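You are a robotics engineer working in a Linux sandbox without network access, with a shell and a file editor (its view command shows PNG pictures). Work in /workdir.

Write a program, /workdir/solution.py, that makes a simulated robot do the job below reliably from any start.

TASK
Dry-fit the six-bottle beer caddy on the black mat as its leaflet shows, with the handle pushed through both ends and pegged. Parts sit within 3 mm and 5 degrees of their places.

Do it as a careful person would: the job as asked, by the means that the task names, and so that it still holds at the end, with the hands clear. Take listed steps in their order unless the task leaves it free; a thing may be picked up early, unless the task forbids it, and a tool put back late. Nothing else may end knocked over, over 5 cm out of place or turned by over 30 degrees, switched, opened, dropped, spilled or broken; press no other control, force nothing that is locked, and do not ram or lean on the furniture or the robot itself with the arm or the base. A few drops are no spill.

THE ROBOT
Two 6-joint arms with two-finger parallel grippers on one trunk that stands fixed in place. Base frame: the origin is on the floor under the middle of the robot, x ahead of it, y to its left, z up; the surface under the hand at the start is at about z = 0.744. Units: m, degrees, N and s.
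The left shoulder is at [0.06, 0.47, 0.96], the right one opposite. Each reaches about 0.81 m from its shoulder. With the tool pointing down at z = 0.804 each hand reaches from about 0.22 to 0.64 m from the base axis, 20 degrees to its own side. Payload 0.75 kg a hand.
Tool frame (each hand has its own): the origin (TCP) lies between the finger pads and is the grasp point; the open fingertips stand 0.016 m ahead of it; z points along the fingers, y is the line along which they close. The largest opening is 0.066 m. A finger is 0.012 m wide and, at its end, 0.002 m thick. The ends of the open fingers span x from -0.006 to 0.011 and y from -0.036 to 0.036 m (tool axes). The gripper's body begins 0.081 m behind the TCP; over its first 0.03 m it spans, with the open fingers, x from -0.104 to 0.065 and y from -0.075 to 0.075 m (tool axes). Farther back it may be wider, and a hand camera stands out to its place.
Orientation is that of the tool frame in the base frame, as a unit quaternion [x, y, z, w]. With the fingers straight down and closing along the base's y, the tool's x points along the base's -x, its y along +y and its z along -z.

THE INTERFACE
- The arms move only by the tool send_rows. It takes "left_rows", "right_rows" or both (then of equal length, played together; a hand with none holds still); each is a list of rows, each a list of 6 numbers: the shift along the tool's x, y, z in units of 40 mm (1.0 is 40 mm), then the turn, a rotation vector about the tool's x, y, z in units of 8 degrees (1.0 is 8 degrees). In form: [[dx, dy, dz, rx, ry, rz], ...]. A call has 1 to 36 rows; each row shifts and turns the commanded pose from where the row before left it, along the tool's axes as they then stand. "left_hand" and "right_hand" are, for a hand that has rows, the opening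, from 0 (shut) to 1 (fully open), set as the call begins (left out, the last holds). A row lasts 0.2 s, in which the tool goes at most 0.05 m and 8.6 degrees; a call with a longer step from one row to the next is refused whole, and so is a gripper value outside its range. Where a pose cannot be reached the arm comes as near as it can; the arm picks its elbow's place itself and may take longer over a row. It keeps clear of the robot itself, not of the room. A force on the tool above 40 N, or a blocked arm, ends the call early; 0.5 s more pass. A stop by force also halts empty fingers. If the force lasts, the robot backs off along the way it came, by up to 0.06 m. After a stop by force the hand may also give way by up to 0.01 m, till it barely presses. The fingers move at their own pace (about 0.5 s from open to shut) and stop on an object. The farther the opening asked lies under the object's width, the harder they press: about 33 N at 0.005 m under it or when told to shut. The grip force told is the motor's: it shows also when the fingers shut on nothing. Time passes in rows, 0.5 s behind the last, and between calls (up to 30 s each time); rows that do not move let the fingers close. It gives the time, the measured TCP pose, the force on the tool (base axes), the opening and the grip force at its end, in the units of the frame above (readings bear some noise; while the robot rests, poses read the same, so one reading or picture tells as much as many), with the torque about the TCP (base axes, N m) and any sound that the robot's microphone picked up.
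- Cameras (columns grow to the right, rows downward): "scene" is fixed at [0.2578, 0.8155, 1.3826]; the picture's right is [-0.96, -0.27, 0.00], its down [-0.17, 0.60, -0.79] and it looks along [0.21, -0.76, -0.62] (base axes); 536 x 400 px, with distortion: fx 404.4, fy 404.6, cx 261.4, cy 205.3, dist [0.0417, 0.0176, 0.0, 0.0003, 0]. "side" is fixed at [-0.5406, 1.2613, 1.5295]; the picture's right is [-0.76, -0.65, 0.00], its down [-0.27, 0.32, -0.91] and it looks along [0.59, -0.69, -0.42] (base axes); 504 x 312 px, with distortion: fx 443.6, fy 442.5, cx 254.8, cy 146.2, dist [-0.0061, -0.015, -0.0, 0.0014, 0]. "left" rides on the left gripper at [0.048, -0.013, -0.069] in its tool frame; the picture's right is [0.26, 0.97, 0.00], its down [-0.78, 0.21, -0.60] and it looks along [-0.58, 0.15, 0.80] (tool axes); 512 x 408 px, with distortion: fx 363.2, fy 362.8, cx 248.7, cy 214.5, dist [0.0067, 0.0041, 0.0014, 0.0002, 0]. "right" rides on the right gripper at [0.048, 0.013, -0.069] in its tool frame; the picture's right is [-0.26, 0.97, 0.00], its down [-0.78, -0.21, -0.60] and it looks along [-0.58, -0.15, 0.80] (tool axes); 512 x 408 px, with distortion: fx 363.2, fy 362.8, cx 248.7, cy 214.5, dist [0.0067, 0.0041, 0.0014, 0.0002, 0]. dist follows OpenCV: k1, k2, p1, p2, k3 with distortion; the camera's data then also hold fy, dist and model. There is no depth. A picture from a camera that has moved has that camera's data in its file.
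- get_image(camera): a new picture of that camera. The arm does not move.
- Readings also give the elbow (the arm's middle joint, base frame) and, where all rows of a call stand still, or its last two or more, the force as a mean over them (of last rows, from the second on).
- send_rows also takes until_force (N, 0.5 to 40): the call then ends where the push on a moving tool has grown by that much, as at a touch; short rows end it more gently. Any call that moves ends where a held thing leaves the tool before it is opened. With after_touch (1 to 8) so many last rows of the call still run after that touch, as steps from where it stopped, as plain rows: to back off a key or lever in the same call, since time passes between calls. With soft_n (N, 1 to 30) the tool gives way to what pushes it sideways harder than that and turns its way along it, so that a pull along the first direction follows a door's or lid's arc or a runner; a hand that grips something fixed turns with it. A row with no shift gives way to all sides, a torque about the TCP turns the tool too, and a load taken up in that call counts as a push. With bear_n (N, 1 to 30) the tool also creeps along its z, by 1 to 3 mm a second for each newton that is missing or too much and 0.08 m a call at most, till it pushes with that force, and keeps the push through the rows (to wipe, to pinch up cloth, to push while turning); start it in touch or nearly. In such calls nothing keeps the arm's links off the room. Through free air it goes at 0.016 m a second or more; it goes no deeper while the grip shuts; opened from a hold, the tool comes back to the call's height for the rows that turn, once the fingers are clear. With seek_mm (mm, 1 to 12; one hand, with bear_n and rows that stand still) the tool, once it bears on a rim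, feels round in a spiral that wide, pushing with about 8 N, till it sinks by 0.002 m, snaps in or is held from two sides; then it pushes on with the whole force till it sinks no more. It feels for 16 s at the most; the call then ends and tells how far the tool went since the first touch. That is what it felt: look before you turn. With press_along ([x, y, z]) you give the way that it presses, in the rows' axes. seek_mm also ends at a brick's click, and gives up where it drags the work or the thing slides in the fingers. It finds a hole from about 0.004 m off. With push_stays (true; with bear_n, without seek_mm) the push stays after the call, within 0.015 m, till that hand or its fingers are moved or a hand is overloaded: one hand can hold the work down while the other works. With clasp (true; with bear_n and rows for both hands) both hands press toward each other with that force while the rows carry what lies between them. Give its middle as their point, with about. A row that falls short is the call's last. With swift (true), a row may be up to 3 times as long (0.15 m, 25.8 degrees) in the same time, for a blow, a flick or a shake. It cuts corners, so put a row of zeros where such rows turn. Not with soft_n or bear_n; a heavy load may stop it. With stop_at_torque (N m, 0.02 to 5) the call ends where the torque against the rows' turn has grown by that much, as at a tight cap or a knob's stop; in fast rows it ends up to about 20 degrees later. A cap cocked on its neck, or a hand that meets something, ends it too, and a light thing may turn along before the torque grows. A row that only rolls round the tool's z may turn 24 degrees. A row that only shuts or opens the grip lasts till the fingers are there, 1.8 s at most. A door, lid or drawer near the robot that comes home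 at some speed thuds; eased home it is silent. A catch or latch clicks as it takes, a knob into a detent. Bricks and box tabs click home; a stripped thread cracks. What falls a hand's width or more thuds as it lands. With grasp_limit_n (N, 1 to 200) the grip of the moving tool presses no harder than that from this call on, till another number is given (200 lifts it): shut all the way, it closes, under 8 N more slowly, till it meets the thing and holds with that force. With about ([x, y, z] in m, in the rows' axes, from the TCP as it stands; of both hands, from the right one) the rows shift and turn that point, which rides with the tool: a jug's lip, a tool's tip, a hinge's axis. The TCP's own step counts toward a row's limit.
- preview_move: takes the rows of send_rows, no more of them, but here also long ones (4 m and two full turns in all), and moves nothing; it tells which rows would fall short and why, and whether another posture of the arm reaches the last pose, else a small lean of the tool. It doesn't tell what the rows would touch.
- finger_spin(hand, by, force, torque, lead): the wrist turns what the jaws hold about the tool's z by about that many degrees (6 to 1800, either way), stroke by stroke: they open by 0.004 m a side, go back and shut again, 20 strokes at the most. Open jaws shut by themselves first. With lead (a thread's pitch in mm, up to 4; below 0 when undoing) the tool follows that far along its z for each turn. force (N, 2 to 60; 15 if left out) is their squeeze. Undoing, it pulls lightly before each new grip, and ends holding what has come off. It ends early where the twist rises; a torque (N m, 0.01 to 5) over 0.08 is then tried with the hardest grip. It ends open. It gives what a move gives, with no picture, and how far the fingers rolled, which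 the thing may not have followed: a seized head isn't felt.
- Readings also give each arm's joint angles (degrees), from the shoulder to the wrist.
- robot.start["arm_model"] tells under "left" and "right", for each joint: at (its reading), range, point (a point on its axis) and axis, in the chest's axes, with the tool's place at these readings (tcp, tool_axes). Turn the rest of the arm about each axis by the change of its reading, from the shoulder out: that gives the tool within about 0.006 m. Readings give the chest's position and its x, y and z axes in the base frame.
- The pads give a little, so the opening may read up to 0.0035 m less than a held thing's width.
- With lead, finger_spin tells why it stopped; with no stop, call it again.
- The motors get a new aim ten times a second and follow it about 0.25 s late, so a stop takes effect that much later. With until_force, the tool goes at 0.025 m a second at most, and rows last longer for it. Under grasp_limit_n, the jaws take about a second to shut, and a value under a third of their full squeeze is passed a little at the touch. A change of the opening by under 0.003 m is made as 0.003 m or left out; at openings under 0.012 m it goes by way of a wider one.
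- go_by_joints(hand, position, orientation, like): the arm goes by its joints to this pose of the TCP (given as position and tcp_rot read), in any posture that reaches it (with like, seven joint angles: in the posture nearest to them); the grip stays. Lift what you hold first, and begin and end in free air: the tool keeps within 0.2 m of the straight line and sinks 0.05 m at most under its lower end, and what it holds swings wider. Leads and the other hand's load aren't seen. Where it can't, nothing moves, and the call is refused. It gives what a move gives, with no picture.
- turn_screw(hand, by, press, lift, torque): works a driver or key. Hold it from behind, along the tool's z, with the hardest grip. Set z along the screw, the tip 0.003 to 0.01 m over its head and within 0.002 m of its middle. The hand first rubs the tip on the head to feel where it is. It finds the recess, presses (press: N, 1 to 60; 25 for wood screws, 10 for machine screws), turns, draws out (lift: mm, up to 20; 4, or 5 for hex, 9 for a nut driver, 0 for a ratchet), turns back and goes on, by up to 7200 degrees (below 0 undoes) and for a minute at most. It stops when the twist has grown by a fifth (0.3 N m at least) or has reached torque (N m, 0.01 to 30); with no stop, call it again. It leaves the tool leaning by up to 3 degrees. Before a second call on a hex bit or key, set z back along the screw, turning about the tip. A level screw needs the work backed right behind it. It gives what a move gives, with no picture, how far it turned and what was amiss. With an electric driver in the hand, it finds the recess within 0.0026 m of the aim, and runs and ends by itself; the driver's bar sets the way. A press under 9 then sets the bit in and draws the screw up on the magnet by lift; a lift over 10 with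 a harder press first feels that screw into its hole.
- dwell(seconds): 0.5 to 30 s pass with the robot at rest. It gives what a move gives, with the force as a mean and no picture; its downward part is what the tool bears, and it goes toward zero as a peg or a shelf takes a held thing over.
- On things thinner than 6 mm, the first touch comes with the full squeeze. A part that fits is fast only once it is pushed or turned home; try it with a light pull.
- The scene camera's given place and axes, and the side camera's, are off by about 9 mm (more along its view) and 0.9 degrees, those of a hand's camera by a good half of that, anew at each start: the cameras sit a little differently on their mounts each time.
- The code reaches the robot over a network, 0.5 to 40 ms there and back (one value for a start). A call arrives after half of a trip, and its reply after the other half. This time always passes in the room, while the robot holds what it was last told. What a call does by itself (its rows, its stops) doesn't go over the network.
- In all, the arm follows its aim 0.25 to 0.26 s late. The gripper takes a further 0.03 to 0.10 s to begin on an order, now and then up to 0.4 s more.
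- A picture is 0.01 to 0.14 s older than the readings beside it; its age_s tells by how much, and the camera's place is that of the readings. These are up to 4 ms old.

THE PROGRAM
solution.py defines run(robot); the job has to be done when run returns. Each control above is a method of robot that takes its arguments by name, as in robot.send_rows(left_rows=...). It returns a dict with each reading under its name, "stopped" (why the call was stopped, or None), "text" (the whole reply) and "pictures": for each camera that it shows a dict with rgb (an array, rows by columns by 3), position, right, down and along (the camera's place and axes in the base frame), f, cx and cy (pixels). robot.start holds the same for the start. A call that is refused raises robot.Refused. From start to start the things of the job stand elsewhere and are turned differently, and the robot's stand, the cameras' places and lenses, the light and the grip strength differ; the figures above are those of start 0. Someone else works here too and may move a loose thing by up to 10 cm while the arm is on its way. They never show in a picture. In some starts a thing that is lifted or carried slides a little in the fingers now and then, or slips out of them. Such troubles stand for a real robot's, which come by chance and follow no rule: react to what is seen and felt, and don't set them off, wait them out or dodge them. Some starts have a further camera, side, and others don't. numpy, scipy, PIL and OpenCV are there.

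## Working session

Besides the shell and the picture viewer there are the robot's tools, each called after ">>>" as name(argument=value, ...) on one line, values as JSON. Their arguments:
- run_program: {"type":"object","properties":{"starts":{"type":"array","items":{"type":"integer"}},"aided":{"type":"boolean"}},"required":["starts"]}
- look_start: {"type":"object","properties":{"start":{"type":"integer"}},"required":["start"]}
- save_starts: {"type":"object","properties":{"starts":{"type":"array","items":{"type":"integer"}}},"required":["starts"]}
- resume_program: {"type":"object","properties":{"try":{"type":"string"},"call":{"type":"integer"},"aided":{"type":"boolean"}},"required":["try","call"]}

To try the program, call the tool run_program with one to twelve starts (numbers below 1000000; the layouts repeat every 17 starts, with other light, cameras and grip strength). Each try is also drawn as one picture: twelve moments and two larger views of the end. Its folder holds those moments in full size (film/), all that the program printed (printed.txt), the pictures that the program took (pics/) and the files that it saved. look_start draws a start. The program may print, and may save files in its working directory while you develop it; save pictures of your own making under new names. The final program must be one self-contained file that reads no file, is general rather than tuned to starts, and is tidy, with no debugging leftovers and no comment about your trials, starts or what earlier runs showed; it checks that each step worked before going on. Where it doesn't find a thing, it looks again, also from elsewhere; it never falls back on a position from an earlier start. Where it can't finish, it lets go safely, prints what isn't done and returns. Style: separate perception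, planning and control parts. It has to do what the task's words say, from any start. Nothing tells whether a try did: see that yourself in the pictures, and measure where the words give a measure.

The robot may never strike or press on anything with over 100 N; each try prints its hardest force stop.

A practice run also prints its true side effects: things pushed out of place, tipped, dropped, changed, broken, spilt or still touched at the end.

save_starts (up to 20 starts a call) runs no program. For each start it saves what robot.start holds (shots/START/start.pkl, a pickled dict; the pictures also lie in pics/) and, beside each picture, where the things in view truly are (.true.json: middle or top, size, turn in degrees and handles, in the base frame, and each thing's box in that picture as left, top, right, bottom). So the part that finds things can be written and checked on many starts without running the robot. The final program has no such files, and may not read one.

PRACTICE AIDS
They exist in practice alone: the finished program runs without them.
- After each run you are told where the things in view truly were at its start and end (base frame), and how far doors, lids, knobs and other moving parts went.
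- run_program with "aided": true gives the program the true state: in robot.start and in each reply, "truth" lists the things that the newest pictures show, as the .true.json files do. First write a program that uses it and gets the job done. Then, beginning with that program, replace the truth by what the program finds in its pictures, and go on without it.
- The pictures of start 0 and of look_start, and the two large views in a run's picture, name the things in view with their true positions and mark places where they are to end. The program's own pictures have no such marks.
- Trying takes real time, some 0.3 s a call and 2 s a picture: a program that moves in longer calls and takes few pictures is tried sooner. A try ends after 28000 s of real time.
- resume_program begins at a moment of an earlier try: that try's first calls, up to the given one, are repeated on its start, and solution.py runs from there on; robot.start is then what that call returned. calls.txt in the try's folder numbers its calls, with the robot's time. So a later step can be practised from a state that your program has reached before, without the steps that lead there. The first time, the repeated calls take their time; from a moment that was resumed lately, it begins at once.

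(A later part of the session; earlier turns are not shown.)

```bash
cd /workdir && cat src/n_job.py src/l_crew.py
```

```text
# ---------------------------------------------------------------- control: the whole job

def misfit(world, part, place, point=(0, 0, 0)):
    """How far a point of a part is from its place, the angle by which the part is turned, and the twin that is nearest."""
    errors = inv(world.floor.pose @ place) @ part.pose @ part.kind.twins
    angles = norm(rotvec(errors))
    nearest = np.argmin(angles)
    return norm(apply(errors[nearest], point) - point), angles[nearest], part.kind.twins[nearest]


def first_look(robot):
    """Finds the bench; if the first pictures do not show it, from higher up."""
    start = robot.start
    for _ in range(4):
        support, world, sightings = first_sight(start)
        if support > 0.42:
            return world, sightings
        rows = [[0, 0, -0.4, 0, 0, 0.5]] * 2 + [[0] * 6]
        start = robot.send_rows(left_rows=rows, right_rows=rows)
        start["pictures"] = {name: robot.get_image(camera=name)["pictures"][name] for name in robot.start["pictures"]}
    raise Trouble("the kit was not found")


class Job:
    """Follows the leaflet, and mends what goes wrong on the way."""

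    TRIES = 10
    ASKEW = 3.7 * DEG  # the turn of the floor on the mat that brings the far slots within reach

    def __init__(self, robot):
        self.world, self.sightings = first_look(robot)
        self.crew = Crew(robot, self.world)

    def persist(self, step, *arguments):
        upset = False
        for _ in range(self.TRIES):
            try:
                if upset:
                    self.recover()
                return step(*arguments)
            except (Trouble, self.crew.robot.Refused, np.linalg.LinAlgError) as trouble:
                print("Trouble:", trouble)
                upset = not isinstance(trouble, NoWay)
        raise Trouble("too many tries have failed")

    def recover(self):
        """Opens the fingers that hold nothing, and looks at the caddy and at what is held."""
        for hand, drive in self.crew.drives.items():
            if drive.shut and not self.world.held(hand):
                drive.grip(hand.opening + SPARE)
        self.world.floor.disturb(spread((1, 1, 0), (0, 0, 0.5)))
        for hand in self.world.hands.values():
            part = self.world.held(hand)
            if part:
                part.disturb(Handling.SLIDE * 3, hand.pose @ frame(place=PAD))
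                self.crew.look(hand.name, part)

    def take_stock(self, parts):
        sightings, self.sightings = self.sightings, []
        Search(self.crew, sightings).run(parts)

    def survey(self):
        for sighting in self.sightings:
            if sighting.name in HANDS:
                sighting.review()
        self.take_stock(self.world.parts())

    def set_floor(self):
        world = self.world
        side = 1 if world.bench.pose[1, 3] > 0.04 else -1
        for _ in range(4):
            self.take_stock([world.floor])
            if world.floor.lost:
                raise Trouble("the floor was not found")
            target = world.mat.pose @ shift(x=-MM) @ frame(rz(side * self.ASKEW)) @ ON_MAT
            if world.floor.pose[:3, 0] @ target[:3, 0] < 0:
                world.floor.relabel(FLOOR.twins[1])
            ends = np.outer([1, -1], [0.125, 0, 0])
            misses = norm((apply(world.floor.pose, ends) - apply(target, ends))[:, :2])
            if misses.max() < 1.8 * MM:
                return
            for hand, miss in zip(("right", "left"), misses):
                if miss > 1.5 * MM:
                    Handling(self.crew, world.floor).drag(world.hands[hand], target)

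    def adopt(self, part, place):
        """Counts a part as fitted if it sits in a place, and otherwise as loose."""
        distance, angle, twin = misfit(self.world, part, place)
        sits = not part.lost and distance < 2.8 * MM and angle < 10 * DEG
        part.attach(self.world.floor if sits else self.world.bench)
        part.place = place if sits else None
        if sits:
            part.relabel(twin)
        return sits

    def choose(self, kind, place, failed):
        """The part to take next: rather one that is in the way, and not one that has others on it or has failed."""
        def cost(part):
            others = Boxes.join([TABLE, *[each.boxes for each in self.world.loose() if each is not part and not each.lost]])
            buried = part.shape.boxes.at(moved(part.pose, 25 * MM * EZ)).clearance(others, 0) < 0
            return failed.count(part) + 1.5 * buried + min(misfit(self.world, part, place)[0], 0.15) * 20

        parts = [part for part in self.world.loose(kind) if not part.lost]
        if not parts:
            raise Trouble(f"no {kind.name} was found")
        return min(parts, key=cost)

    def fill(self, kind, fittings, place, failed):
        world = self.world
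        part = next((part for part in world.parts(kind) if isinstance(part.parent, Hand) or part.place is place), None)
        if part is None:
            self.take_stock([part for part in world.loose() if not (part.lost and part.sought and part.kind is not kind)])
            if any(self.adopt(part, place) for part in world.loose(kind)):
                return
            part = self.choose(kind, place, failed)
        if part.place is None:
            handling = Handling(self.crew, part, place, fittings(world, place))
            try:
                handling.run()
            except NoWay:
                failed.append(part)
                if failed.count(part) % 3 == 0 and isinstance(part.parent, Hand):
                    handling.put_down()
                raise
        Search(self.crew).check(part)
        if not self.adopt(part, place):
            raise Trouble(f"the {kind.name} does not sit in its place")

    def inspect(self):
        """Looks at the caddy from both ends."""
        for hand in self.world.idle():
            panel = min(self.world.fitted(PANEL), key=lambda each: norm(each.pose[:3, 3] - hand.linkage.shoulder))
            self.crew.inspect(panel)

    def let_go(self):
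        for hand in self.world.hands.values():
            if self.world.held(hand):
                Handling(self.crew, self.world.held(hand)).put_down()
        for hand in self.world.hands.values():
            self.crew.rest(hand)

    def steps(self):
        return [(self.survey,), (self.set_floor,),
                *[(self.fill, kind, fittings, kind.places[k], []) for kind, fittings, numbers in STEPS for k in numbers],
                (self.inspect,)]

    def report(self):
        faults = [f"one {part.kind.name} is not fitted" for part in self.world.parts() if part.place is None]
        for part in self.world.fitted():
            distance, angle, _ = misfit(self.world, part, part.place, part.shape.middle)
            if distance > 3 * MM or angle > 5 * DEG + np.pi / len(part.kind.twins) * (part.kind is PEG):
                faults.append(f"one {part.kind.name} sits {distance / MM:.1f} mm and {angle / DEG:.1f} degrees off")
        print("Not done: " + "; ".join(faults) if faults else "The caddy is assembled.")

    def run(self):
        try:
            for step in self.steps():
                self.persist(*step)
        except Trouble as trouble:
            print("Giving up:", trouble)
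        with suppress(Trouble):
            self.persist(self.let_go)
        self.report()


def run(robot):
    try:
        job = Job(robot)
    except Trouble as trouble:
        print("Nothing is done:", trouble)
    else:
        job.run()


# ---------------------------------------------------------------- control: both arms and the cameras

class Crew:
    """Takes pictures and moves the arms, keeping each out of the other's way."""

    RESTS = np.array([20, -22, 108, 0, 80, 20]) * DEG

    def __init__(self, robot, world):
        self.robot, self.world = robot, world
        self.drives = {hand: Drive(robot, world, hand) for hand in world.hands.values()}

    def look(self, name, recent=None):
        sighting = Sighting(self.world, name, Picture(self.robot.get_image(camera=name)["pictures"][name]))
        sighting.absorb()
        if name in HANDS:
            sighting.review(recent)
        return sighting

    def space(self, hand, opening=None, others=None):
        part = self.world.held(hand)
        return Space(self.world, hand, opening, part and (part, part.value), others=others)

    def sweep(self, hand, tools, opening=None):
        """The room that an arm and its load take in some tool poses."""
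        part = self.world.held(hand)
        return ([Space.arm_of(hand, q, opening) for q in hand.linkage.joints(tools)]
                + ([part.shape.boxes.at(tool @ part.value).grown(8 * MM) for tool in tools] if part else []))

    def rest(self, hand):
        if norm(hand.q - self.RESTS) > 0.1:
            space = self.space(hand)
            self.drives[hand].travel(space, space.route(hand.q, self.RESTS))

    def go(self, hand, q, opening=None, further=()):
        """Brings an arm to joint angles. The other, if it is idle, first makes room for that and for further tool poses."""
        other = self.world.other(hand)
        room = self.sweep(hand, np.array([hand.linkage.tool(q), *further]), opening)
        if not self.world.held(other) and Space.arm_of(other).clearance(Boxes.join(room), 0.02) < 0.01:
            self.rest(other)
        space = self.space(hand, opening and max(opening, hand.opening))
        try:
            corners = space.route(hand.q, q, patience=150)
        except NoWay:
            if not self.world.held(other):
                self.rest(other)
            space = self.space(hand, opening and max(opening, hand.opening))
            corners = space.route(hand.q, q)
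        self.drives[hand].travel(space, corners, opening)

    def post(self, watcher, question, others=(), used=()):
        """The posture from which an idle arm answers a question best, clear of further boxes."""
        opening, watcher.opening = watcher.opening, FULL_OPEN
        try:
            space = self.space(watcher, others=[Space.arm_of(self.world.other(watcher)), *others])
            return Lookout(self.world, watcher, used).best(space, question)[0]
        finally:
            watcher.opening = opening

    def stand(self, watcher, q):
        if norm(watcher.q - q) > DEG or watcher.opening < FULL_OPEN - 5 * MM:
            self.go(watcher, q, FULL_OPEN)

    def inspect(self, part, used=()):
        """Looks closely, with an idle hand, at where a part is thought to be."""
        at = part.pose @ frame(place=part.shape.middle)
        for watcher in sorted(self.world.idle(), key=lambda hand: norm(hand.linkage.shoulder - at[:3, 3])):
            with suppress(NoWay):
                with doubting(self.world, part):
                    q = self.post(watcher, Question(self.world, part, (part.parent, at, spread(1, np.inf))), used=used)
                self.stand(watcher, q)
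                return self.look(watcher.name, part)
        raise NoWay(f"the {part.kind.name} cannot be looked at")


class Search:
    """Makes sure that the loose parts are where they are thought to be, and finds those that are not."""

    def __init__(self, crew, sightings=()):
        self.crew, self.world, self.sightings = crew, crew.world, list(sightings)

    def check(self, part):
        used = []
        while not part.lost and abs(part.sureness) < 1 and len(used) < 3:
            part.trust = np.maximum(part.trust, 0)
            self.sightings.append(self.crew.inspect(part, used))
            used.append(self.world.cameras[self.sightings[-1].name].pose[:3, 3])
        if part.trust[0] < 1 or part.sureness < 0:
            self.world.lose(part)
        else:
            part.trust = np.maximum(part.trust, 1)

    def sweep(self, unseen):
        views = [(*Lookout(self.world, hand).widest(self.crew.space(hand, FULL_OPEN), unseen), hand) for hand in self.world.idle()]
        _, q, hand = max(views, key=lambda view: view[0])
        self.crew.stand(hand, q)
        return self.crew.look(hand.name)

    def seek(self, part):
        """Follows the best guess until two cameras from different sides bear it out."""
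        if all(sighting.name in HANDS for sighting in self.sightings):
            self.sightings += [self.crew.look(name) for name in self.world.cameras if name not in HANDS]
        unseen, refuted, used, best = Unseen(self.world, part.pose[:3, 3]), [], [], (0, 0, None)
        for sighting in self.sightings:
            unseen.strike(sighting)
        for _ in range(14):
            finder = Finder(self.world, self.sightings, refuted)
            pose, score = finder.best(part)
            witnesses = finder.witnesses(part, pose)
            best = max(best, (len(witnesses), score, pose), key=lambda guess: guess[:2])
            sights = unit(np.reshape(witnesses, (-1, 3)) - pose[:3, 3])
            if np.min(sights @ sights.T, initial=1) < np.cos(15 * DEG):
                best = (2, score, pose)
                break
            if norm(pose[:3, 3] - part.pose[:3, 3]) > 0.03:
                used = []
            if score > 20 and len(used) < 3:
                part.reset(pose, spread(3, 3))
                self.sightings.append(self.crew.inspect(part, used + witnesses))
                used.append(self.world.cameras[self.sightings[-1].name].pose[:3, 3])
            else:
                refuted += [pose[:3, 3]] * (score > 20)
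                self.sightings.append(self.sweep(unseen))
            unseen.strike(self.sightings[-1])
        if best[0]:
            part.reset(best[2], spread(1.5, 3 if part.kind is PEG else 1))
            part.lost, part.trust[:] = False, (1, 0)
            self.check(part)
        part.sought = part.lost

    def run(self, parts):
        self.world.searching = True
        try:
            for part in parts:
                self.check(part)
            for part in sorted(parts, key=lambda each: -each.shape.radius):
                if part.lost:
                    self.seek(part)
        finally:
            self.world.searching = False
```

View /workdir/runs/020_start7/film.png

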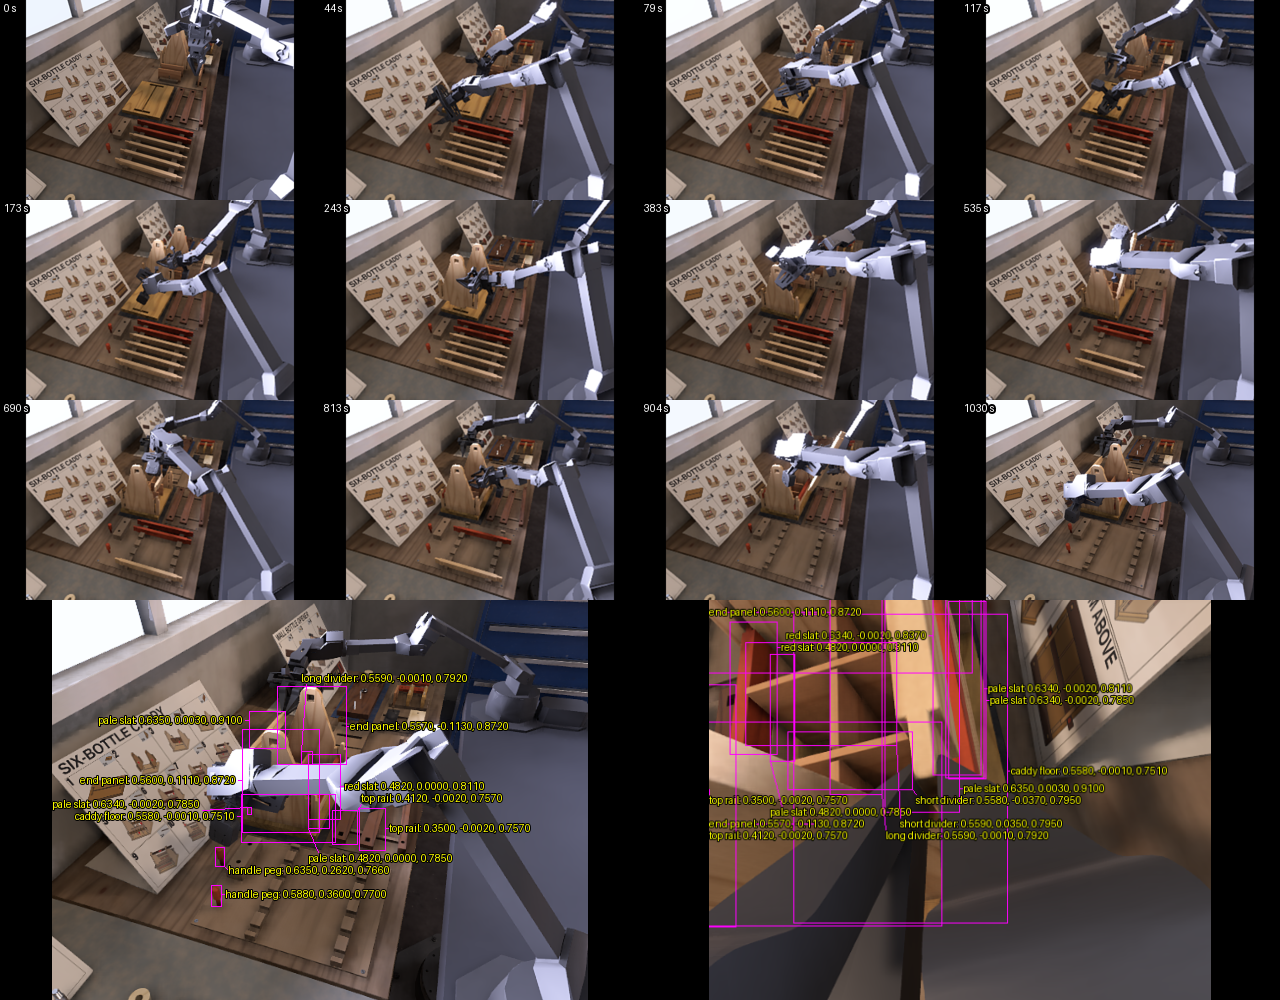

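```bash
cd /workdir && cat src/i_grip.py
```

```text
# ---------------------------------------------------------------- planning: grips and hand-overs

class Pinch:
    """Grips across one pair of a part's faces, as tool poses in the part's axes. Its twins give further ones."""

    def __init__(self, kind, axis, width, centres, cost=0.0):
        self.width, self.cost = width * MM, cost
        flips, angles = grid([0, np.pi], np.arange(0, 360, 7.5) * DEG)
        turns = np.roll(np.eye(3), axis - 1, 0) @ rz(flips) @ ry(angles)
        poses = frame(turns, np.array(centres)[:, None] * MM - turns @ PAD).reshape(-1, 4, 4)
        gripper = Linkage("left").hand(self.width + 2 * MM)
        palm = Linkage("left").palm.grown(8 * MM)
        self.poses = poses[Boxes.join([gripper, palm]).at(poses).clearance(kind.shape.boxes, MM) > 0]


def flat(xs, zs):
    return [(x, 0, z) for x in xs for z in zs]


def slat_pinches(kind):
    return [Pinch(kind, 1, 12, flat((0, 18, 55, 75, 97), (0,)) + flat((0, 18, 55, 75), (7,))),
            Pinch(kind, 1, 5.8, [(114, 0, 2), (125, 0, 9)], 0.3), Pinch(kind, 2, 26, flat((0, 50, 95), (0,)), 1)]


PINCHES = {
    FLOOR: [Pinch(FLOOR, 0, 13.6, [(125.2, 0, -3)])],
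    PANEL: [Pinch(PANEL, 1, 12, flat((0, 16, 32), (100, 130, 160)) + flat((0, 14), (190,)) + flat((55,), (60, 90))),
            Pinch(PANEL, 0, 55, flat((0,), (214,)), 2)],
    LONG: [Pinch(LONG, 1, 6, flat((0, 12, 23, 49, 62, 78, 95), (66, 50)))],
    SHORT: [Pinch(SHORT, 1, 6, flat((0, 20, 40, 57), (61, 48)))],
    PALE: slat_pinches(PALE), RED: slat_pinches(RED),
    RAIL: [Pinch(RAIL, 1, 32, flat((0, 40, 80, 105, 126.5), (0,))),
           Pinch(RAIL, 2, 11, [(x, y, 0) for x in (0, 50, 90, 125) for y in (0, 8)], 0.3)],
    HANDLE: [Pinch(HANDLE, 1, 18, flat((0, 50, 100, 138), (0,))), Pinch(HANDLE, 2, 18, flat((0, 50, 100, 140), (0,)))],
    PEG: [Pinch(PEG, 1, 15, flat((0,), (7, 13, 19))), Pinch(PEG, 1, 8, flat((0,), (-13,)), 1.5)]}
SPARE = 8 * MM  # how much wider than the part the fingers open, at the least


class Hold:
    """One hand's grip on a part."""

    def __init__(self, hand, grip, width, cost=0.0, fitting=None):
        self.hand, self.grip, self.width, self.cost, self.fitting = hand, grip, width, cost, fitting
        self.pose = None  # of the part when the hand takes it over from the other
        self.twin = None  # the turn of the part's axes that the fitting takes
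        self.way = None  # the part's poses from where it is free to where the hand takes it


def width_across(kind, grip):
    """How wide the part is between the fingers of a grip."""
    pinches = PINCHES[kind]
    tips = (kind.twins @ grip @ frame(place=PAD))[:, None]
    apart = [np.min(norm((tips - pinch.poses @ frame(place=PAD))[..., :3, :] * [0, 0.05, 0, 1]).sum(-1)) for pinch in pinches]
    return pinches[int(np.argmin(apart))].width


def shortfall(value, enough):
    return np.where(value < 0, np.inf, np.clip(1 - value / enough, 0, 1) ** 2)


def strain(kind, poses, grips):
    """The cost of the twist that a part's weight puts on the fingers."""
    tools = poses @ grips
    lever = poses[..., :3, :3] @ kind.centre + poses[..., :3, 3] - tools[..., :3, 3] - tools[..., :3, :3] @ PAD
    torque = np.einsum("...ji,...j->...i", tools[..., :3, :3], np.cross(lever, -kind.weight * EZ))
    return np.sum((torque / [0.04, 0.08, 0.08]) ** 2, -1)


class Planner:
    """Chooses how a part gets from where it is into its place."""

    BACK = np.array([12, 30, 55, 85]) * MM
    WAYS = np.array([ry(angle * DEG) @ -EZ for angle in (0, 30, -30, 60, -60)])

    HAND_OVER = 3.0
    GRACE = 1.0 * MM  # by how much the boxes may overlap for a grip that is already taken

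    def __init__(self, world, part, fittings):
        self.world, self.part, self.kind, self.fittings = world, part, part.kind, fittings
        self.rng = np.random.default_rng()
        self.expected = 0.0

    def space(self, hand, width, others=()):
        return Space(self.world, hand, width + SPARE, ignored=[self.part], others=list(others))

    @staticmethod
    def rate(space, tools, grace=0.0):
        """The cost of rows of tool poses that follow each other."""
        q, clear = space.reach(tools, 12 * MM)
        return 4 * shortfall(clear + grace, 12 * MM) + 3 * shortfall(space.linkage.leeway(q).min(-1), 12 * DEG)

    def exits(self, space, tools, grips, grace=0.0):
        """For each tool pose the best straight way of the open fingers off the part, and its cost."""
        steps = frame(place=self.WAYS[:, None] * self.BACK[:, None])
        lines = tools[:, None, None] @ steps
        costs = self.rate(space, np.concatenate([np.broadcast_to(tools[:, None, None], lines[:, :, :1].shape), lines], 2), grace)
        free = space.gripper.at(grips[:, None] @ steps[:, -1]).clearance(self.kind.shape.boxes, 25 * MM)
        costs = 0.5 * costs + 2 * shortfall(free, 25 * MM) + 0.3 * (1 + self.WAYS[:, 2])
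        best = np.argmin(costs, 1)
        return lines[np.arange(len(best)), best], costs[np.arange(len(best)), best]

    def options(self, hand, poses, end=0):
        """The cost of each twin of each grip, for a part that goes through the poses to where it rests."""
        out = []
        for pinch in PINCHES[self.kind]:
            space, grips = self.space(hand, pinch.width), self.kind.twins[:, None] @ pinch.poses
            costs = pinch.cost + strain(self.kind, poses[-1], grips) + 0.5 * (end * grips[..., 0, 3] > 0.01)
            costs[space.linkage.leeway(space.linkage.joints(poses[-1] @ grips)) < 0] = np.inf
            good = np.isfinite(costs)
            costs[good] += np.where(space.reach((poses[-1] @ grips[good])[:, None], MM)[1] > 0, 0, np.inf)
            good = np.isfinite(costs)
            costs[good] += self.rate(space, poses @ grips[good][:, None])
            good = np.isfinite(costs) & (costs <= costs.min(0) + 0.3)
            costs[good] += self.exits(space, poses[-1] @ grips[good], grips[good])[1]
            out.append(np.where(good, costs, np.inf))
        return np.hstack(out)

    def lift(self):
        """The part's poses from where it is free of its neighbours down to where it rests."""
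        poses = moved(self.part.pose, np.arange(0.025, 0.3, 0.015)[:, None] * EZ)
        others = Boxes.join([body.boxes for body in self.world.present() if body is not self.part])
        free = self.kind.shape.boxes.at(poses).clearance(others, 15 * MM) >= 15 * MM
        return np.array([*poses[np.argmax(free)::-2], self.part.pose])

    def holds(self, hand, costs, fitting=None):
        """The grips that have a finite cost, each with its best twin, by their number."""
        pinches = [(pinch, pose) for pinch in PINCHES[self.kind] for pose in pinch.poses]
        twins = np.argmin(costs, 0)
        return {k: Hold(hand, self.kind.twins[twin] @ pinches[k][1], pinches[k][0].width, costs[twin, k], fitting)
                for k, twin in enumerate(twins) if np.isfinite(costs[twin, k])}

    def best_holds(self, hand, ways):
        """For each grip, the hold in the best of some ways, each of which is the part's poses and a fitting or None."""
        found = {}
        for poses, fitting in ways:
            costs = self.options(hand, poses, fitting.end) + fitting.cost if fitting else self.options(hand, poses)
            for k, hold in self.holds(hand, costs, fitting).items():
                if k not in found or hold.cost < found[k].cost:
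                    found[k], hold.way = hold, poses
        return found

    def first_holds(self, hand):
        """The holds that can take the part up, or back out of a fitting in which it has stuck."""
        begun = [(fitting.way_to(self.part.pose @ twin), inv(twin)) for fitting in self.fittings for twin in self.kind.twins[:4]]
        ways = [poses @ back for (poses, distance), back in begun if distance < 1]
        return self.best_holds(hand, [(poses, None) for poses in ways or [self.lift()]])

    def last_holds(self, hand):
        return self.best_holds(hand, [(fitting.outline(), fitting) for fitting in self.fittings])

    def present_cost(self, fittings, twins, grace):
        """The least cost of fitting the part as it is held, and the fitting and the twin of the part that have it."""
        hand, grips = self.part.parent, twins @ inv(self.part.value)
        space, best = self.space(hand, width_across(self.kind, grips[0])), (np.inf, None, None)
        for fitting in fittings:
            poses = fitting.outline()
            costs = (fitting.cost + 0.5 * (fitting.end * grips[:, 0, 3] > 0.01) + strain(self.kind, poses[-1], grips)
                     + self.rate(space, poses @ grips[:, None], grace) + self.exits(space, poses[-1] @ grips, grips, grace)[1])
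            best = min(best, (costs.min(), fitting, twins[np.argmin(costs)]), key=lambda each: each[0])
        return best

    def present_hold(self):
        grip = inv(self.part.value)
        hold = Hold(self.part.parent, grip, width_across(self.kind, grip))
        hold.cost, hold.fitting, hold.twin = self.present_cost(self.fittings, self.kind.twins, self.GRACE)
        return hold

    def few(self, holds, count):
        """Some good holds, of differing sorts."""
        return sorted(holds, key=lambda hold: hold.cost + self.rng.exponential(1.5))[:count]

    def pairs(self, givers, takers):
        """Pairs of holds that leave each other room, with their cost, the cheapest first."""
        found = []
        for taker in takers:
            grips = self.kind.twins[self.rng.permutation(len(self.kind.twins))[:6]] @ taker.grip
            fingers = taker.hand.linkage.hand(taker.width + 2 * SPARE).at(grips)
            for giver in givers:
                room = fingers.clearance(giver.hand.linkage.hand(giver.width + SPARE).at(giver.grip), 30 * MM)
                costs = giver.cost + taker.cost + 3 * shortfall(room - 3 * MM, 27 * MM)
                found += [(cost, giver, Hold(taker.hand, grip, taker.width, taker.cost, taker.fitting))
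                          for cost, grip in zip(costs, grips) if np.isfinite(cost)]
        return sorted(found, key=lambda pair: pair[0])

    def meeting(self, giver, taker):
        """The cost and the part's pose for handing it from one hold to the other."""
        count = 1500
        turns = np.vstack([rz(self.rng.uniform(-np.pi, np.pi, count)) @ rx(self.rng.normal(0, 0.1, count)),
                           Rotation.random(count, self.rng).as_matrix()])
        middle = (giver.grip[:3, 3] + taker.grip[:3, 3]) / 2
        places = self.rng.uniform([0.3, -0.1, 0.93], [0.48, 0.1, 1.15], (len(turns), 3))
        poses = frame(turns, places - turns @ middle)
        ready = taker.grip @ shift(z=-self.BACK[-1])
        qs = [hold.hand.linkage.joints(poses @ grip) for hold, grip in ((giver, giver.grip), (taker, taker.grip), (taker, ready))]
        costs = (2 * shortfall(np.min([giver.hand.linkage.leeway(q) for q in qs], 0) - 4 * DEG, 25 * DEG)
                 + 0.5 * (strain(self.kind, poses, giver.grip) + strain(self.kind, poses, taker.grip))
                 + 0.05 * np.sum((qs[0] - giver.hand.q) ** 2, 1) + 0.05 * np.sum(qs[1][:, 3:] ** 2, 1))
        for k in np.argsort(costs)[:8]:
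            if np.isfinite(costs[k]):
                arms = [Space.arm_of(hold.hand, q[k], hold.width + SPARE, 0) for hold, q in zip((giver, taker), qs)]
                loaded = Space(self.world, giver.hand, load=(self.part, inv(giver.grip)), others=[taker.hand.linkage.links(qs[1][k])])
                taking = self.space(taker.hand, taker.width, [giver.hand.linkage.links(qs[0][k])])
                if min(loaded.clearance(qs[0][k], 0.04), taking.clearance(qs[1][k], 0.04)) >= 0.04:
                    ways = [self.exits(self.space(hold.hand, hold.width, [arm]), (poses[k] @ hold.grip)[None], hold.grip[None])[1][0]
                            for hold, arm in zip((giver, taker), arms[::-1])]
                    if np.isfinite(sum(ways)):
                        return costs[k] + sum(ways) / 2, poses[k]
        return np.inf, None

    def hand_over(self, pairs, tries=12):
        """The cheapest of the first pairs that can meet: its cost and its two holds."""
        best = (np.inf, [])
        for number, (cost, giver, taker) in enumerate(pairs[:8 * tries]):
            if cost + self.HAND_OVER > best[0] or (number >= tries and best[1]):
                break
            more, taker.pose = self.meeting(giver, taker)
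            best = min(best, (cost + more + self.HAND_OVER, [giver, taker]), key=lambda plan: plan[0])
        return best

    def plan(self):
        """The holds through which the part passes; the last one fits it. If it is held, the first is the present one."""
        hands = self.world.hands.values()
        if isinstance(self.part.parent, Hand):
            present = self.present_hold()
            plans = [(present.cost, [present])]
            if present.cost < self.expected + 3:
                return [present]
            firsts = {hand: {-1: Hold(hand, present.grip, present.width)} if hand is present.hand else {} for hand in hands}
        else:
            firsts, plans = {hand: self.first_holds(hand) for hand in hands}, []
        lasts = {hand: self.last_holds(hand) for hand in hands}
        for hand in hands:
            plans += [(first.cost + lasts[hand][k].cost, [first]) for k, first in firsts[hand].items() if k in lasts[hand]]
        for hand in hands:
            other = self.world.other(hand)
            least = sum(min((hold.cost for hold in holds.values()), default=np.inf) for holds in (firsts[hand], lasts[other]))
            if least + self.HAND_OVER < min((cost for cost, _ in plans), default=np.inf):
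                plans.append(self.hand_over(self.pairs(self.few(firsts[hand].values(), 10), self.few(lasts[other].values(), 14))))
        if not any(np.isfinite(cost) for cost, _ in plans):
            plans = [self.by_way_of(self.world.other(hand), firsts[hand], lasts[hand]) for hand in hands]
        cost, holds = min(plans, key=lambda plan: plan[0])
        if not np.isfinite(cost):
            raise NoWay(f"no way was found to bring the {self.kind.name} into its place")
        self.expected = min(hold.cost for each in lasts.values() for hold in each.values())
        return holds

    def resting_place(self):
        """A pose in which the hand can set the part down, rather flat, clear of everything else."""
        hand, shape, count = self.part.parent, self.kind.shape, 4000
        sides = np.array([rx(k * 90 * DEG) for k in range(4)] + [ry(90 * DEG), ry(-90 * DEG)])
        heights = -np.min(sides[:, 2] @ shape.edges[:, 0].T, 1)
        tall = np.abs(sides[:, 2]) @ (shape.high - shape.low)
        side = self.rng.integers(len(sides), size=count)
        places = np.c_[self.rng.uniform([-0.27, -0.4], [0.1, 0.5], (count, 2)), heights[side] + self.rng.choice([1, 5, 13, 23], count) * MM]
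        poses = self.world.bench.pose @ frame(rz(self.rng.integers(8, size=count) * 45 * DEG) @ sides[side], places)
        space = Space(self.world, hand, hand.opening + SPARE, (self.part, self.part.value))
        lines = np.array([moved(poses, up * EZ) for up in (0.06, 0.03, 0)]).swapaxes(0, 1) @ inv(self.part.value)
        good = np.flatnonzero(space.reach(lines, MM)[1] > 0)
        if not len(good):
            raise NoWay(f"there is no room to put the {self.kind.name} down")
        costs = places[:, 2] - heights[side] + tall[side] + 0.02 * norm(poses[:, :3, 3] - self.part.pose[:3, 3])
        return poses[good[np.argmin(costs[good])]]

    def by_way_of(self, helper, firsts, lasts):
        """A plan in which one hand changes its grip while the helper holds the part."""
        costs = np.hstack([pinch.cost + strain(self.kind, np.eye(4), pinch.poses) for pinch in PINCHES[self.kind]])
        middles = self.few(self.holds(helper, costs[None]).values(), 60)
        onward = [(middle, self.hand_over(self.pairs([middle], self.few(lasts.values(), 4)), 1)[0]) for middle in middles[:30] if lasts]
        takers = [Hold(helper, middle.grip, middle.width, cost) for middle, cost in onward if np.isfinite(cost)]
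        return self.hand_over(self.pairs(self.few(firsts.values(), 6), takers))
```

```bash
cd /workdir && cat src/d_belief.py src/k_drive.py
```

```text
# ---------------------------------------------------------------- perception: what is believed, and how surely

def spread(place, turn):
    """Standard deviations of a small step from those of its shift (mm) and turn (degrees)."""
    return np.r_[np.broadcast_to(place, 3) * MM, np.broadcast_to(turn, 3) * DEG]


class Belief:
    """One Kalman filter over the errors of everything that is estimated."""

    def __init__(self):
        self.cov = np.zeros((0, 0))
        self.members = []

    def add(self, member, deviations):
        first = len(self.cov)
        self.cov = np.pad(self.cov, (0, len(deviations)))
        slot = slice(first, len(self.cov))
        self.cov[slot, slot] = np.diag(np.square(deviations))
        self.members.append(member)
        return slot

    def correct(self, step):
        for member in self.members:
            member.correct(step[member.slot])

    def save(self):
        return self.cov.copy(), [member.value.copy() for member in self.members]

    def restore(self, saved):
        self.cov = saved[0].copy()
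        for member, value in zip(self.members, saved[1]):
            member.value = value.copy()

    def gain(self, rows, weights):
        """The columns that the rows touch, and the matrix that turns their weighted sum into a correction."""
        used = np.flatnonzero(np.any(rows != 0, 0))
        info = (rows[:, used].T * weights) @ rows[:, used]
        return used, info, self.cov[:, used] @ np.linalg.inv(np.eye(len(used)) + info @ self.cov[np.ix_(used, used)])

    def narrowed(self, rows, weights):
        """The covariance after measurements with these rows and weights."""
        used, info, gain = self.gain(rows, weights)
        cov = self.cov - gain @ info @ self.cov[used]
        return (cov + cov.T) / 2

    def measure(self, rows, misses, deviations):
        weights = 1 / np.square(deviations)
        used, _, gain = self.gain(rows, weights)
        self.correct(gain @ (rows[:, used].T @ (weights * misses)))
        self.cov = self.narrowed(rows, weights)


class Lens:
    """The errors of a camera's focal length (as a share) and of its centre (pixels)."""

    def __init__(self, belief):
        self.value = np.zeros(3)
        self.slot = belief.add(self, [0.008, 2.0, 2.0])

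    def correct(self, step):
        self.value = self.value + step


class Frame:
    """Something rigid. Its value is its pose in its parent's axes."""

    def __init__(self, belief, parent, value, deviations):
        self.belief, self.parent, self.value = belief, parent, value
        self.slot = belief.add(self, deviations)

    def correct(self, step):
        self.value = self.value @ twist(step)

    @property
    def pose(self):
        return self.value if self.parent is None else self.parent.pose @ self.value

    def motion(self):
        """How each error moves this frame: rows of shift and turn about the base's origin."""
        out = np.zeros((6, len(self.belief.cov))) if self.parent is None else self.parent.motion()
        out[:, self.slot] = adjoint(self.pose)
        return out

    def against(self, other, at):
        """How each error moves this frame against another, in the axes of the pose 'at'."""
        return adjoint(inv(at)) @ (self.motion() - other.motion())

    def doubt(self, other, at=None):
        """Standard deviations of this frame's place and turn against another."""
        rows = self.against(other, self.pose if at is None else at)
        return np.sqrt(np.abs(np.sum(rows @ self.belief.cov * rows, 1)))

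    def attach(self, parent):
        """From now on this frame moves with another parent."""
        change = np.eye(len(self.belief.cov))
        change[self.slot] = self.against(parent, self.pose)
        self.belief.cov = change @ self.belief.cov @ change.T
        self.parent, self.value = parent, inv(parent.pose) @ self.pose

    def relabel(self, turn):
        """Gives the frame other axes."""
        change = np.eye(len(self.belief.cov))
        change[self.slot, self.slot] = adjoint(inv(turn))
        self.belief.cov, self.value = change @ self.belief.cov @ change.T, self.value @ turn

    def disturb(self, deviations, at=None):
        """Adds doubt, given in the axes of the pose 'at'."""
        carry = np.eye(6) if at is None else adjoint(inv(self.pose) @ at)
        self.belief.cov[self.slot, self.slot] += carry * np.square(deviations) @ carry.T

    def reset(self, pose, deviations):
        """Forgets what was known: the frame is at about this pose."""
        self.value = inv(self.parent.pose) @ pose
        self.belief.cov[self.slot] = self.belief.cov[:, self.slot] = 0
        self.disturb(deviations)

    def constrain(self, other, at, misses, deviations):
        """Takes in that this frame has to move by the misses against another, where the deviation is finite."""
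        known = np.isfinite(deviations)
        self.belief.measure(self.against(other, at)[known], np.asarray(misses)[known], deviations[known])


class Body(Frame):
    """A solid in the scene. A part also has a kind."""

    def __init__(self, belief, parent, value, deviations, shape, kind=None):
        super().__init__(belief, parent, value, deviations)
        self.shape, self.kind = shape, kind
        self.lost = self.sought = False
        self.trust = np.zeros(2)  # how far pictures have lately borne out its pose, and its place along its length; 1 is enough
        self.place = None  # where it belongs, in the floor's axes, once it is fitted

    @property
    def root(self):
        """The frame with which this one stands or moves."""
        if self.kind is FLOOR or isinstance(self.parent, Hand):
            return self
        return self.parent

    @property
    def boxes(self):
        return self.shape.boxes.at(self.pose)

    @property
    def sureness(self):
        may_slide = self.place is None and self.shape.radius > 0.1
        return self.trust.min() if may_slide else self.trust[0]

    def play(self):
        """How a part may have shifted unseen, and the pose in whose axes that is told."""
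        if isinstance(self.parent, Hand):
            return spread((6, 1, 6), (2, 6, 2)), self.parent.pose @ frame(place=PAD)
        if self.place is not None and self.kind is not FLOOR:
            return spread((1.5, 1, 3), (2.5, 1, 0.7)), self.pose
        along = 8 if self.kind is FLOOR else max(200 * self.shape.radius, 8)
        return spread((along, 8, 0.5), (0.3, 0.3, 4)), frame(rz(heading(self.pose)), self.pose[:3, 3])


class Hand(Frame):
    """A tool frame. Its value is a wobble on top of the joints' readings, offsets and give under load."""

    WOBBLE, PLAY = spread(0.7, 0.12), np.array([0.12, 0.15, 0.15, 0.25, 0.25, 0.25]) * DEG

    class Joints:
        def __init__(self, belief, linkage):
            self.belief, self.linkage, self.value = belief, linkage, np.zeros(18)
            self.slot = belief.add(self, np.r_[np.array([0.8, 1.0, 1.2, 2, 2, 2]) * DEG, Hand.PLAY,
                                               np.array([0, 0.1, 0.15, 0.5, 0.5, 0.5]) * DEG])
            self.read = np.zeros(6)

        def correct(self, step):
            self.value = self.value + step

        def mix(self, read):
            return np.hstack([np.eye(6), np.eye(6), np.diag(self.linkage.loads(read))])

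        def true(self, read):
            return read + self.mix(read) @ self.value

        def state(self):
            key = (self.read.tobytes(), self.value.tobytes())
            if getattr(self, "key", None) != key:
                q = self.true(self.read)
                self.key, self.known = key, (q, self.linkage.tool(q), self.linkage.screws(q) @ self.mix(self.read))
            return self.known

        @property
        def pose(self):
            return self.state()[1]

        def motion(self):
            out = np.zeros((6, len(self.belief.cov)))
            out[:, self.slot] = self.state()[2]
            return out

    def __init__(self, belief, name):
        self.name, self.linkage = name, Linkage(name)
        super().__init__(belief, Hand.Joints(belief, self.linkage), np.eye(4), self.WOBBLE)
        self.opening = FULL_OPEN

    @property
    def q(self):
        """The joint angles that the arm truly has."""
        return self.parent.state()[0]

    def reading_for(self, q):
        """What the joints read when the tool is truly where the angles q put it."""
        q = self.linkage.joints(self.linkage.tool(q) @ inv(self.value))
        return q - (self.parent.true(q) - q)

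    def follow(self, reply):
        """Takes in a reading; the tool's pose tells the joint angles more finely than they are given."""
        read = np.delete(reply[self.name + "_joint angles"], 2) * DEG
        tool = self.linkage.tool(read)
        told = frame(Rotation.from_quat(reply[self.name + "_tcp_rot"]).as_matrix(), reply[self.name + "_position"])
        rows = np.vstack([adjoint(inv(tool)) @ self.linkage.screws(read) / spread(0.06, 0.035)[:, None], np.eye(6) / (0.03 * DEG)])
        read = read + np.linalg.lstsq(rows, np.r_[gap(tool, told) / spread(0.06, 0.035), np.zeros(6)], rcond=None)[0]
        self.opening = max(reply[self.name + "_gripper_width"], 0)
        self.move(read)

    def move(self, read):
        """The farther the arm moves, the less its old wobble tells."""
        kept = np.exp(-max(norm(read - self.parent.read) - 0.15 * DEG, 0) / 0.6)
        self.parent.read = read
        play = np.arange(6, 12) + self.parent.slot.start
        index, cov = np.r_[play, self.slot], self.belief.cov
        cov[index] *= kept
        cov[:, index] *= kept
        cov[index, index] += (1 - kept ** 2) * np.r_[self.PLAY, self.WOBBLE] ** 2
        self.parent.value[6:12] *= kept
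        self.value = blend(np.eye(4), self.value, kept)

    def boxes(self):
        return Boxes.join([self.linkage.hand(self.opening).at(self.pose), self.linkage.links(self.q)])

    def fingers(self):
        return [(shape, self.pose @ shift(y=side * self.opening / 2)) for side, shape in FINGERS.items()]


class Camera(Frame):
    def __init__(self, belief, parent, value):
        super().__init__(belief, parent, value, spread((6, 6, 10), 0.7) if parent is None else spread((3, 3, 8), 0.55))
        self.lens = Lens(belief)


class World:
    """The robot, the bench and the parts, as far as they are known."""

    def __init__(self, start):
        self.belief = Belief()
        self.hands = {name: Hand(self.belief, name) for name in HANDS}
        self.follow(start)
        self.cameras, self.pictures = {}, {name: Picture(data) for name, data in start["pictures"].items()}
        for name, picture in self.pictures.items():
            hand = self.hands.get(name)
            self.cameras[name] = Camera(self.belief, hand, inv(hand.pose) @ picture.told if hand else picture.told)
        self.bench, self.bodies, self.searching = None, [], False

    def follow(self, reply):
        for hand in self.hands.values():
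            hand.follow(reply)

    def furnish(self, bench):
        """Expects the racks, and the parts in them, on a bench at about this pose."""
        self.bench = Frame(self.belief, None, bench, spread((10, 10, 3), (0.15, 0.15, 1)))
        self.mat = Body(self.belief, self.bench, np.eye(4), spread((5, 5, 0.2), (0.02, 0.02, 2)), MAT)
        self.bodies = [Body(self.belief, self.bench, np.eye(4), spread((1, 1, 0.3), 0.05), shape) for shape in RACKS]
        self.bodies.append(self.mat)
        for kind, pose, play in RACKED:
            part = Body(self.belief, self.bench, pose, spread(0.3, 0.2), kind.shape, kind)
            part.disturb(spread((*play[:2], 0), (0, 0, play[2])))
            self.bodies.append(part)
        for _ in PEG.places:
            self.bodies.append(Body(self.belief, self.bench, np.eye(4), spread(1, 1), PEG.shape, PEG))
            self.bodies[-1].lost = True
        self.floor = self.parts(FLOOR)[0]
        self.floor.place = np.eye(4)

    def parts(self, kind=None):
        return [body for body in self.bodies if body.kind and kind in (None, body.kind)]

    def fitted(self, kind=None):
        return [part for part in self.parts(kind) if part.place is not None]

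    def loose(self, kind=None):
        return [part for part in self.parts(kind) if part.place is None and part.parent is self.bench]

    def lose(self, part):
        part.attach(self.bench)
        part.lost, part.place, part.trust[:] = True, np.eye(4) if part is self.floor else None, 0

    def present(self):
        return [body for body in self.bodies if not body.lost]

    def family(self, body):
        return [each for each in self.present() if body in (each, each.parent)]

    def held(self, hand):
        return next((body for body in self.bodies if body.parent is hand), None)

    def other(self, hand):
        return next(each for each in self.hands.values() if each is not hand)

    def idle(self):
        return [hand for hand in self.hands.values() if not self.held(hand)]

    def overlap(self, body):
        """How deep a body would stick in the other parts."""
        others = [part.boxes for part in self.present() if part.kind and body not in (part, part.parent) and part is not body.parent]
        return -float(body.boxes.clearance(Boxes.join(others), 0))

    def slack(self, body):
        """How much room a body is given beyond its outline."""
        return 4 * MM if body.kind is PEG and body.parent is self.bench else 0.0


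# ---------------------------------------------------------------- control: moving the soft arms

class Lead:
    """How far each joint's command has to run ahead of the joint, learnt as the arm moves.

    Its terms: friction against the joint's way, sag under the arm's weight and under the load, a bias, and a local rest."""

    LOCAL = np.array([0.05, 0.15, 0.15, 0.12, 0.12, 0.1]) * DEG

    def __init__(self, linkage):
        self.linkage = linkage
        self.value = np.array([[0.15, 0, 0, 0], [0.81, -0.1, -0.25, -0.27], [0.4, -0.05, -0.3, -0.09],
                               [0.13, -0.69, -1.5, 0], [0.12, -0.25, -1, -0.1], [0.1, 0, -1.5, 0]]) * DEG
        doubt = np.array([[0.07, 0, 0, 0.08], [0.2, 0.04, 0.15, 0.2], [0.15, 0.06, 0.2, 0.2],
                          [0.07, 0.3, 1, 0.15], [0.07, 0.25, 0.7, 0.15], [0.07, 0, 1, 0.15]]) * DEG
        self.value = np.c_[self.value, np.zeros(6)]
        self.cov = np.array([np.diag(np.square(row)) for row in np.c_[doubt, self.LOCAL]])
        self.way, self.q = np.zeros(6), np.zeros(6)
        self.load = (0.0, np.zeros(3))  # its weight, and its centre in the tool's axes

    def kept(self, q):
        return np.exp(-norm(q - self.q) / 0.7)

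    def terms(self, q, way):
        centre = apply(self.linkage.tool(q), self.load[1])
        load = -self.load[0] * np.r_[EZ, np.cross(centre, EZ)] @ self.linkage.screws(q)
        return np.c_[way, self.linkage.loads(q), load, np.ones(6), np.full(6, self.kept(q))]

    def at(self, q, way):
        return np.sum(self.terms(q, way) * self.value, 1)

    def learn(self, q, way, lead, joints):
        kept, self.q = self.kept(q), q
        self.value[:, -1] *= kept
        self.cov[:, -1] *= kept
        self.cov[:, :, -1] *= kept
        self.cov[:, -1, -1] += (1 - kept ** 2) * self.LOCAL ** 2
        for j, terms in zip(np.flatnonzero(joints), self.terms(q, way)[joints]):
            gain = self.cov[j] @ terms / (terms @ self.cov[j] @ terms + (0.06 * DEG) ** 2)
            self.value[j] += gain * np.clip(lead[j] - terms @ self.value[j], -0.7 * DEG, 0.7 * DEG)
            self.cov[j] -= np.outer(gain, terms @ self.cov[j])


class Drive:
    """Moves one arm so that its tool truly gets to where it is sent."""

    def __init__(self, robot, world, hand):
        self.robot, self.world, self.hand, self.linkage = robot, world, hand, hand.linkage
        self.lead = Lead(hand.linkage)
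        self.aim = self.linkage.tool(hand.parent.read)
        self.shut = False
        self.drift = np.inf  # how many calls ago the commanded pose was set outright

    def sync(self):
        """Sets the commanded pose outright, since rows only tell changes to it."""
        aim = self.aim
        if np.isinf(self.drift):
            aim = self.linkage.tool(self.hand.parent.read + self.lead.at(self.hand.parent.read, np.zeros(6)))
        try:
            reply = self.robot.go_by_joints(hand=self.hand.name, position=aim[:3, 3].tolist(),
                                            orientation=Rotation.from_matrix(aim[:3, :3]).as_quat().tolist(),
                                            like=np.insert(self.hand.parent.read / DEG, 2, 0).tolist())
        except self.robot.Refused:
            return
        self.world.follow(reply)
        self.aim, self.drift = aim, 0

    def send(self, aims, opening=None, **options):
        """Plays rows through commanded poses."""
        rows = []
        for aim in aims:
            step = gap(self.aim, aim)
            count = int(max(norm(step[:3]) / 0.049, norm(step[3:]) / (8.5 * DEG))) + 1
            for k in range(count):
                pose = blend(self.aim, aim, 1 / (count - k))
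                rows.append((gap(self.aim, pose) / spread(40, 8)).tolist())
                self.aim = pose
        if opening is not None:
            self.shut = opening == 0
            options[self.hand.name + "_hand"] = float(np.clip(opening / FULL_OPEN, 0, 1))
        for first in range(0, len(rows), 36):
            reply = self.robot.send_rows(**{self.hand.name + "_rows": rows[first:first + 36]}, **options)
            self.world.follow(reply)
            self.drift += 1
            if reply["stopped"]:
                self.aim, self.drift = self.linkage.tool(self.hand.parent.read), np.inf
            for hand in self.world.hands.values():
                part = self.world.held(hand)
                if part and hand.opening < EMPTY:
                    self.world.lose(part)
                    raise Trouble(f"the {part.kind.name} slipped out of the {hand.name} hand")
            if reply["stopped"]:
                raise Trouble(f"the {self.hand.name} arm was stopped: {reply['stopped']}")

    def play(self, path, opening=None, free=True):
        """Leads the joints through true angles, one set for each row."""
        part = self.world.held(self.hand)
        self.lead.load = (part.kind.weight, apply(part.value, part.kind.centre)) if part and part.kind is not FLOOR else (0.0, np.zeros(3))
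        begin = last = self.hand.parent.read
        command, way, aims = self.linkage.joints(self.aim), self.lead.way, []
        travelled = np.zeros(6)
        for q in path:
            read = self.hand.reading_for(q)
            moving = np.abs(read - last) > np.where(np.sign(read - last) == way, 0.02, 0.06) * DEG
            turned = moving & (np.sign(read - last) != way)
            travelled = np.where(turned, 0, travelled) + np.abs(read - last) * moving
            way, last = np.where(moving, np.sign(read - last), way), np.where(moving, read, last)
            command = np.where(moving, read + self.lead.at(read, way), command)
            aims.append(self.linkage.tool(command))
        self.lead.way = way
        self.send(aims, opening)
        read = self.hand.parent.read
        if free and np.isfinite(self.drift):
            self.lead.learn(read, way, command - read, (travelled > 0.04 * DEG) & (np.abs(read - begin) > 0.04 * DEG))

    def travel(self, space, corners, opening=None):
        """Goes through free air along a route."""
        if self.drift > (30 if space.load else 5) and space.clearance(self.hand.q) >= 0.6 * space.SAFE:
            self.sync()
        self.play(space.paced(corners), opening)

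    def glide(self, poses, pace=8 * MM, opening=None, free=True):
        """Goes in straight lines through tool poses, by so much in each row."""
        line, last = [], self.hand.pose
        for pose in poses:
            step = gap(last, pose)
            count = int(max(norm(step[:3]), norm(step[3:]) * 0.2) / pace) + 1
            line += [blend(last, pose, (k + 1) / count) for k in range(count)]
            last = pose
        self.play(self.linkage.joints(np.array(line + line[-1:])), opening, free)

    def settle(self, pose, at, tolerance, tries=4):
        """Trims the tool to a pose, within a tolerance at the pose 'at'. Shoulder and elbow turn back only if they must."""
        for _ in range(tries):
            miss = gap(np.eye(4), inv(at) @ pose @ inv(self.hand.pose) @ at) / tolerance
            if np.abs(miss).max() < 1:
                return True
            rows = adjoint(inv(at)) @ self.linkage.screws(self.hand.q) / tolerance[:, None]
            choices = []
            for stiff in ((), (1,), (2,), (1, 2)):
                ease = np.where(np.isin(np.arange(6), stiff), 1e-4, 0.7) * DEG
                step = np.linalg.solve(rows.T @ rows + np.diag(ease ** -2), rows.T @ miss)
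                back = (step * self.lead.way < -0.01 * DEG)[1:3]
                choices.append((np.abs(rows @ step - miss).max() + 0.6 * back.sum(), step))
            self.play([self.hand.q + min(choices, key=lambda choice: choice[0])[1]] * 2)
        return False

    def grip(self, opening, **options):
        self.send([self.aim], opening, **options)
```

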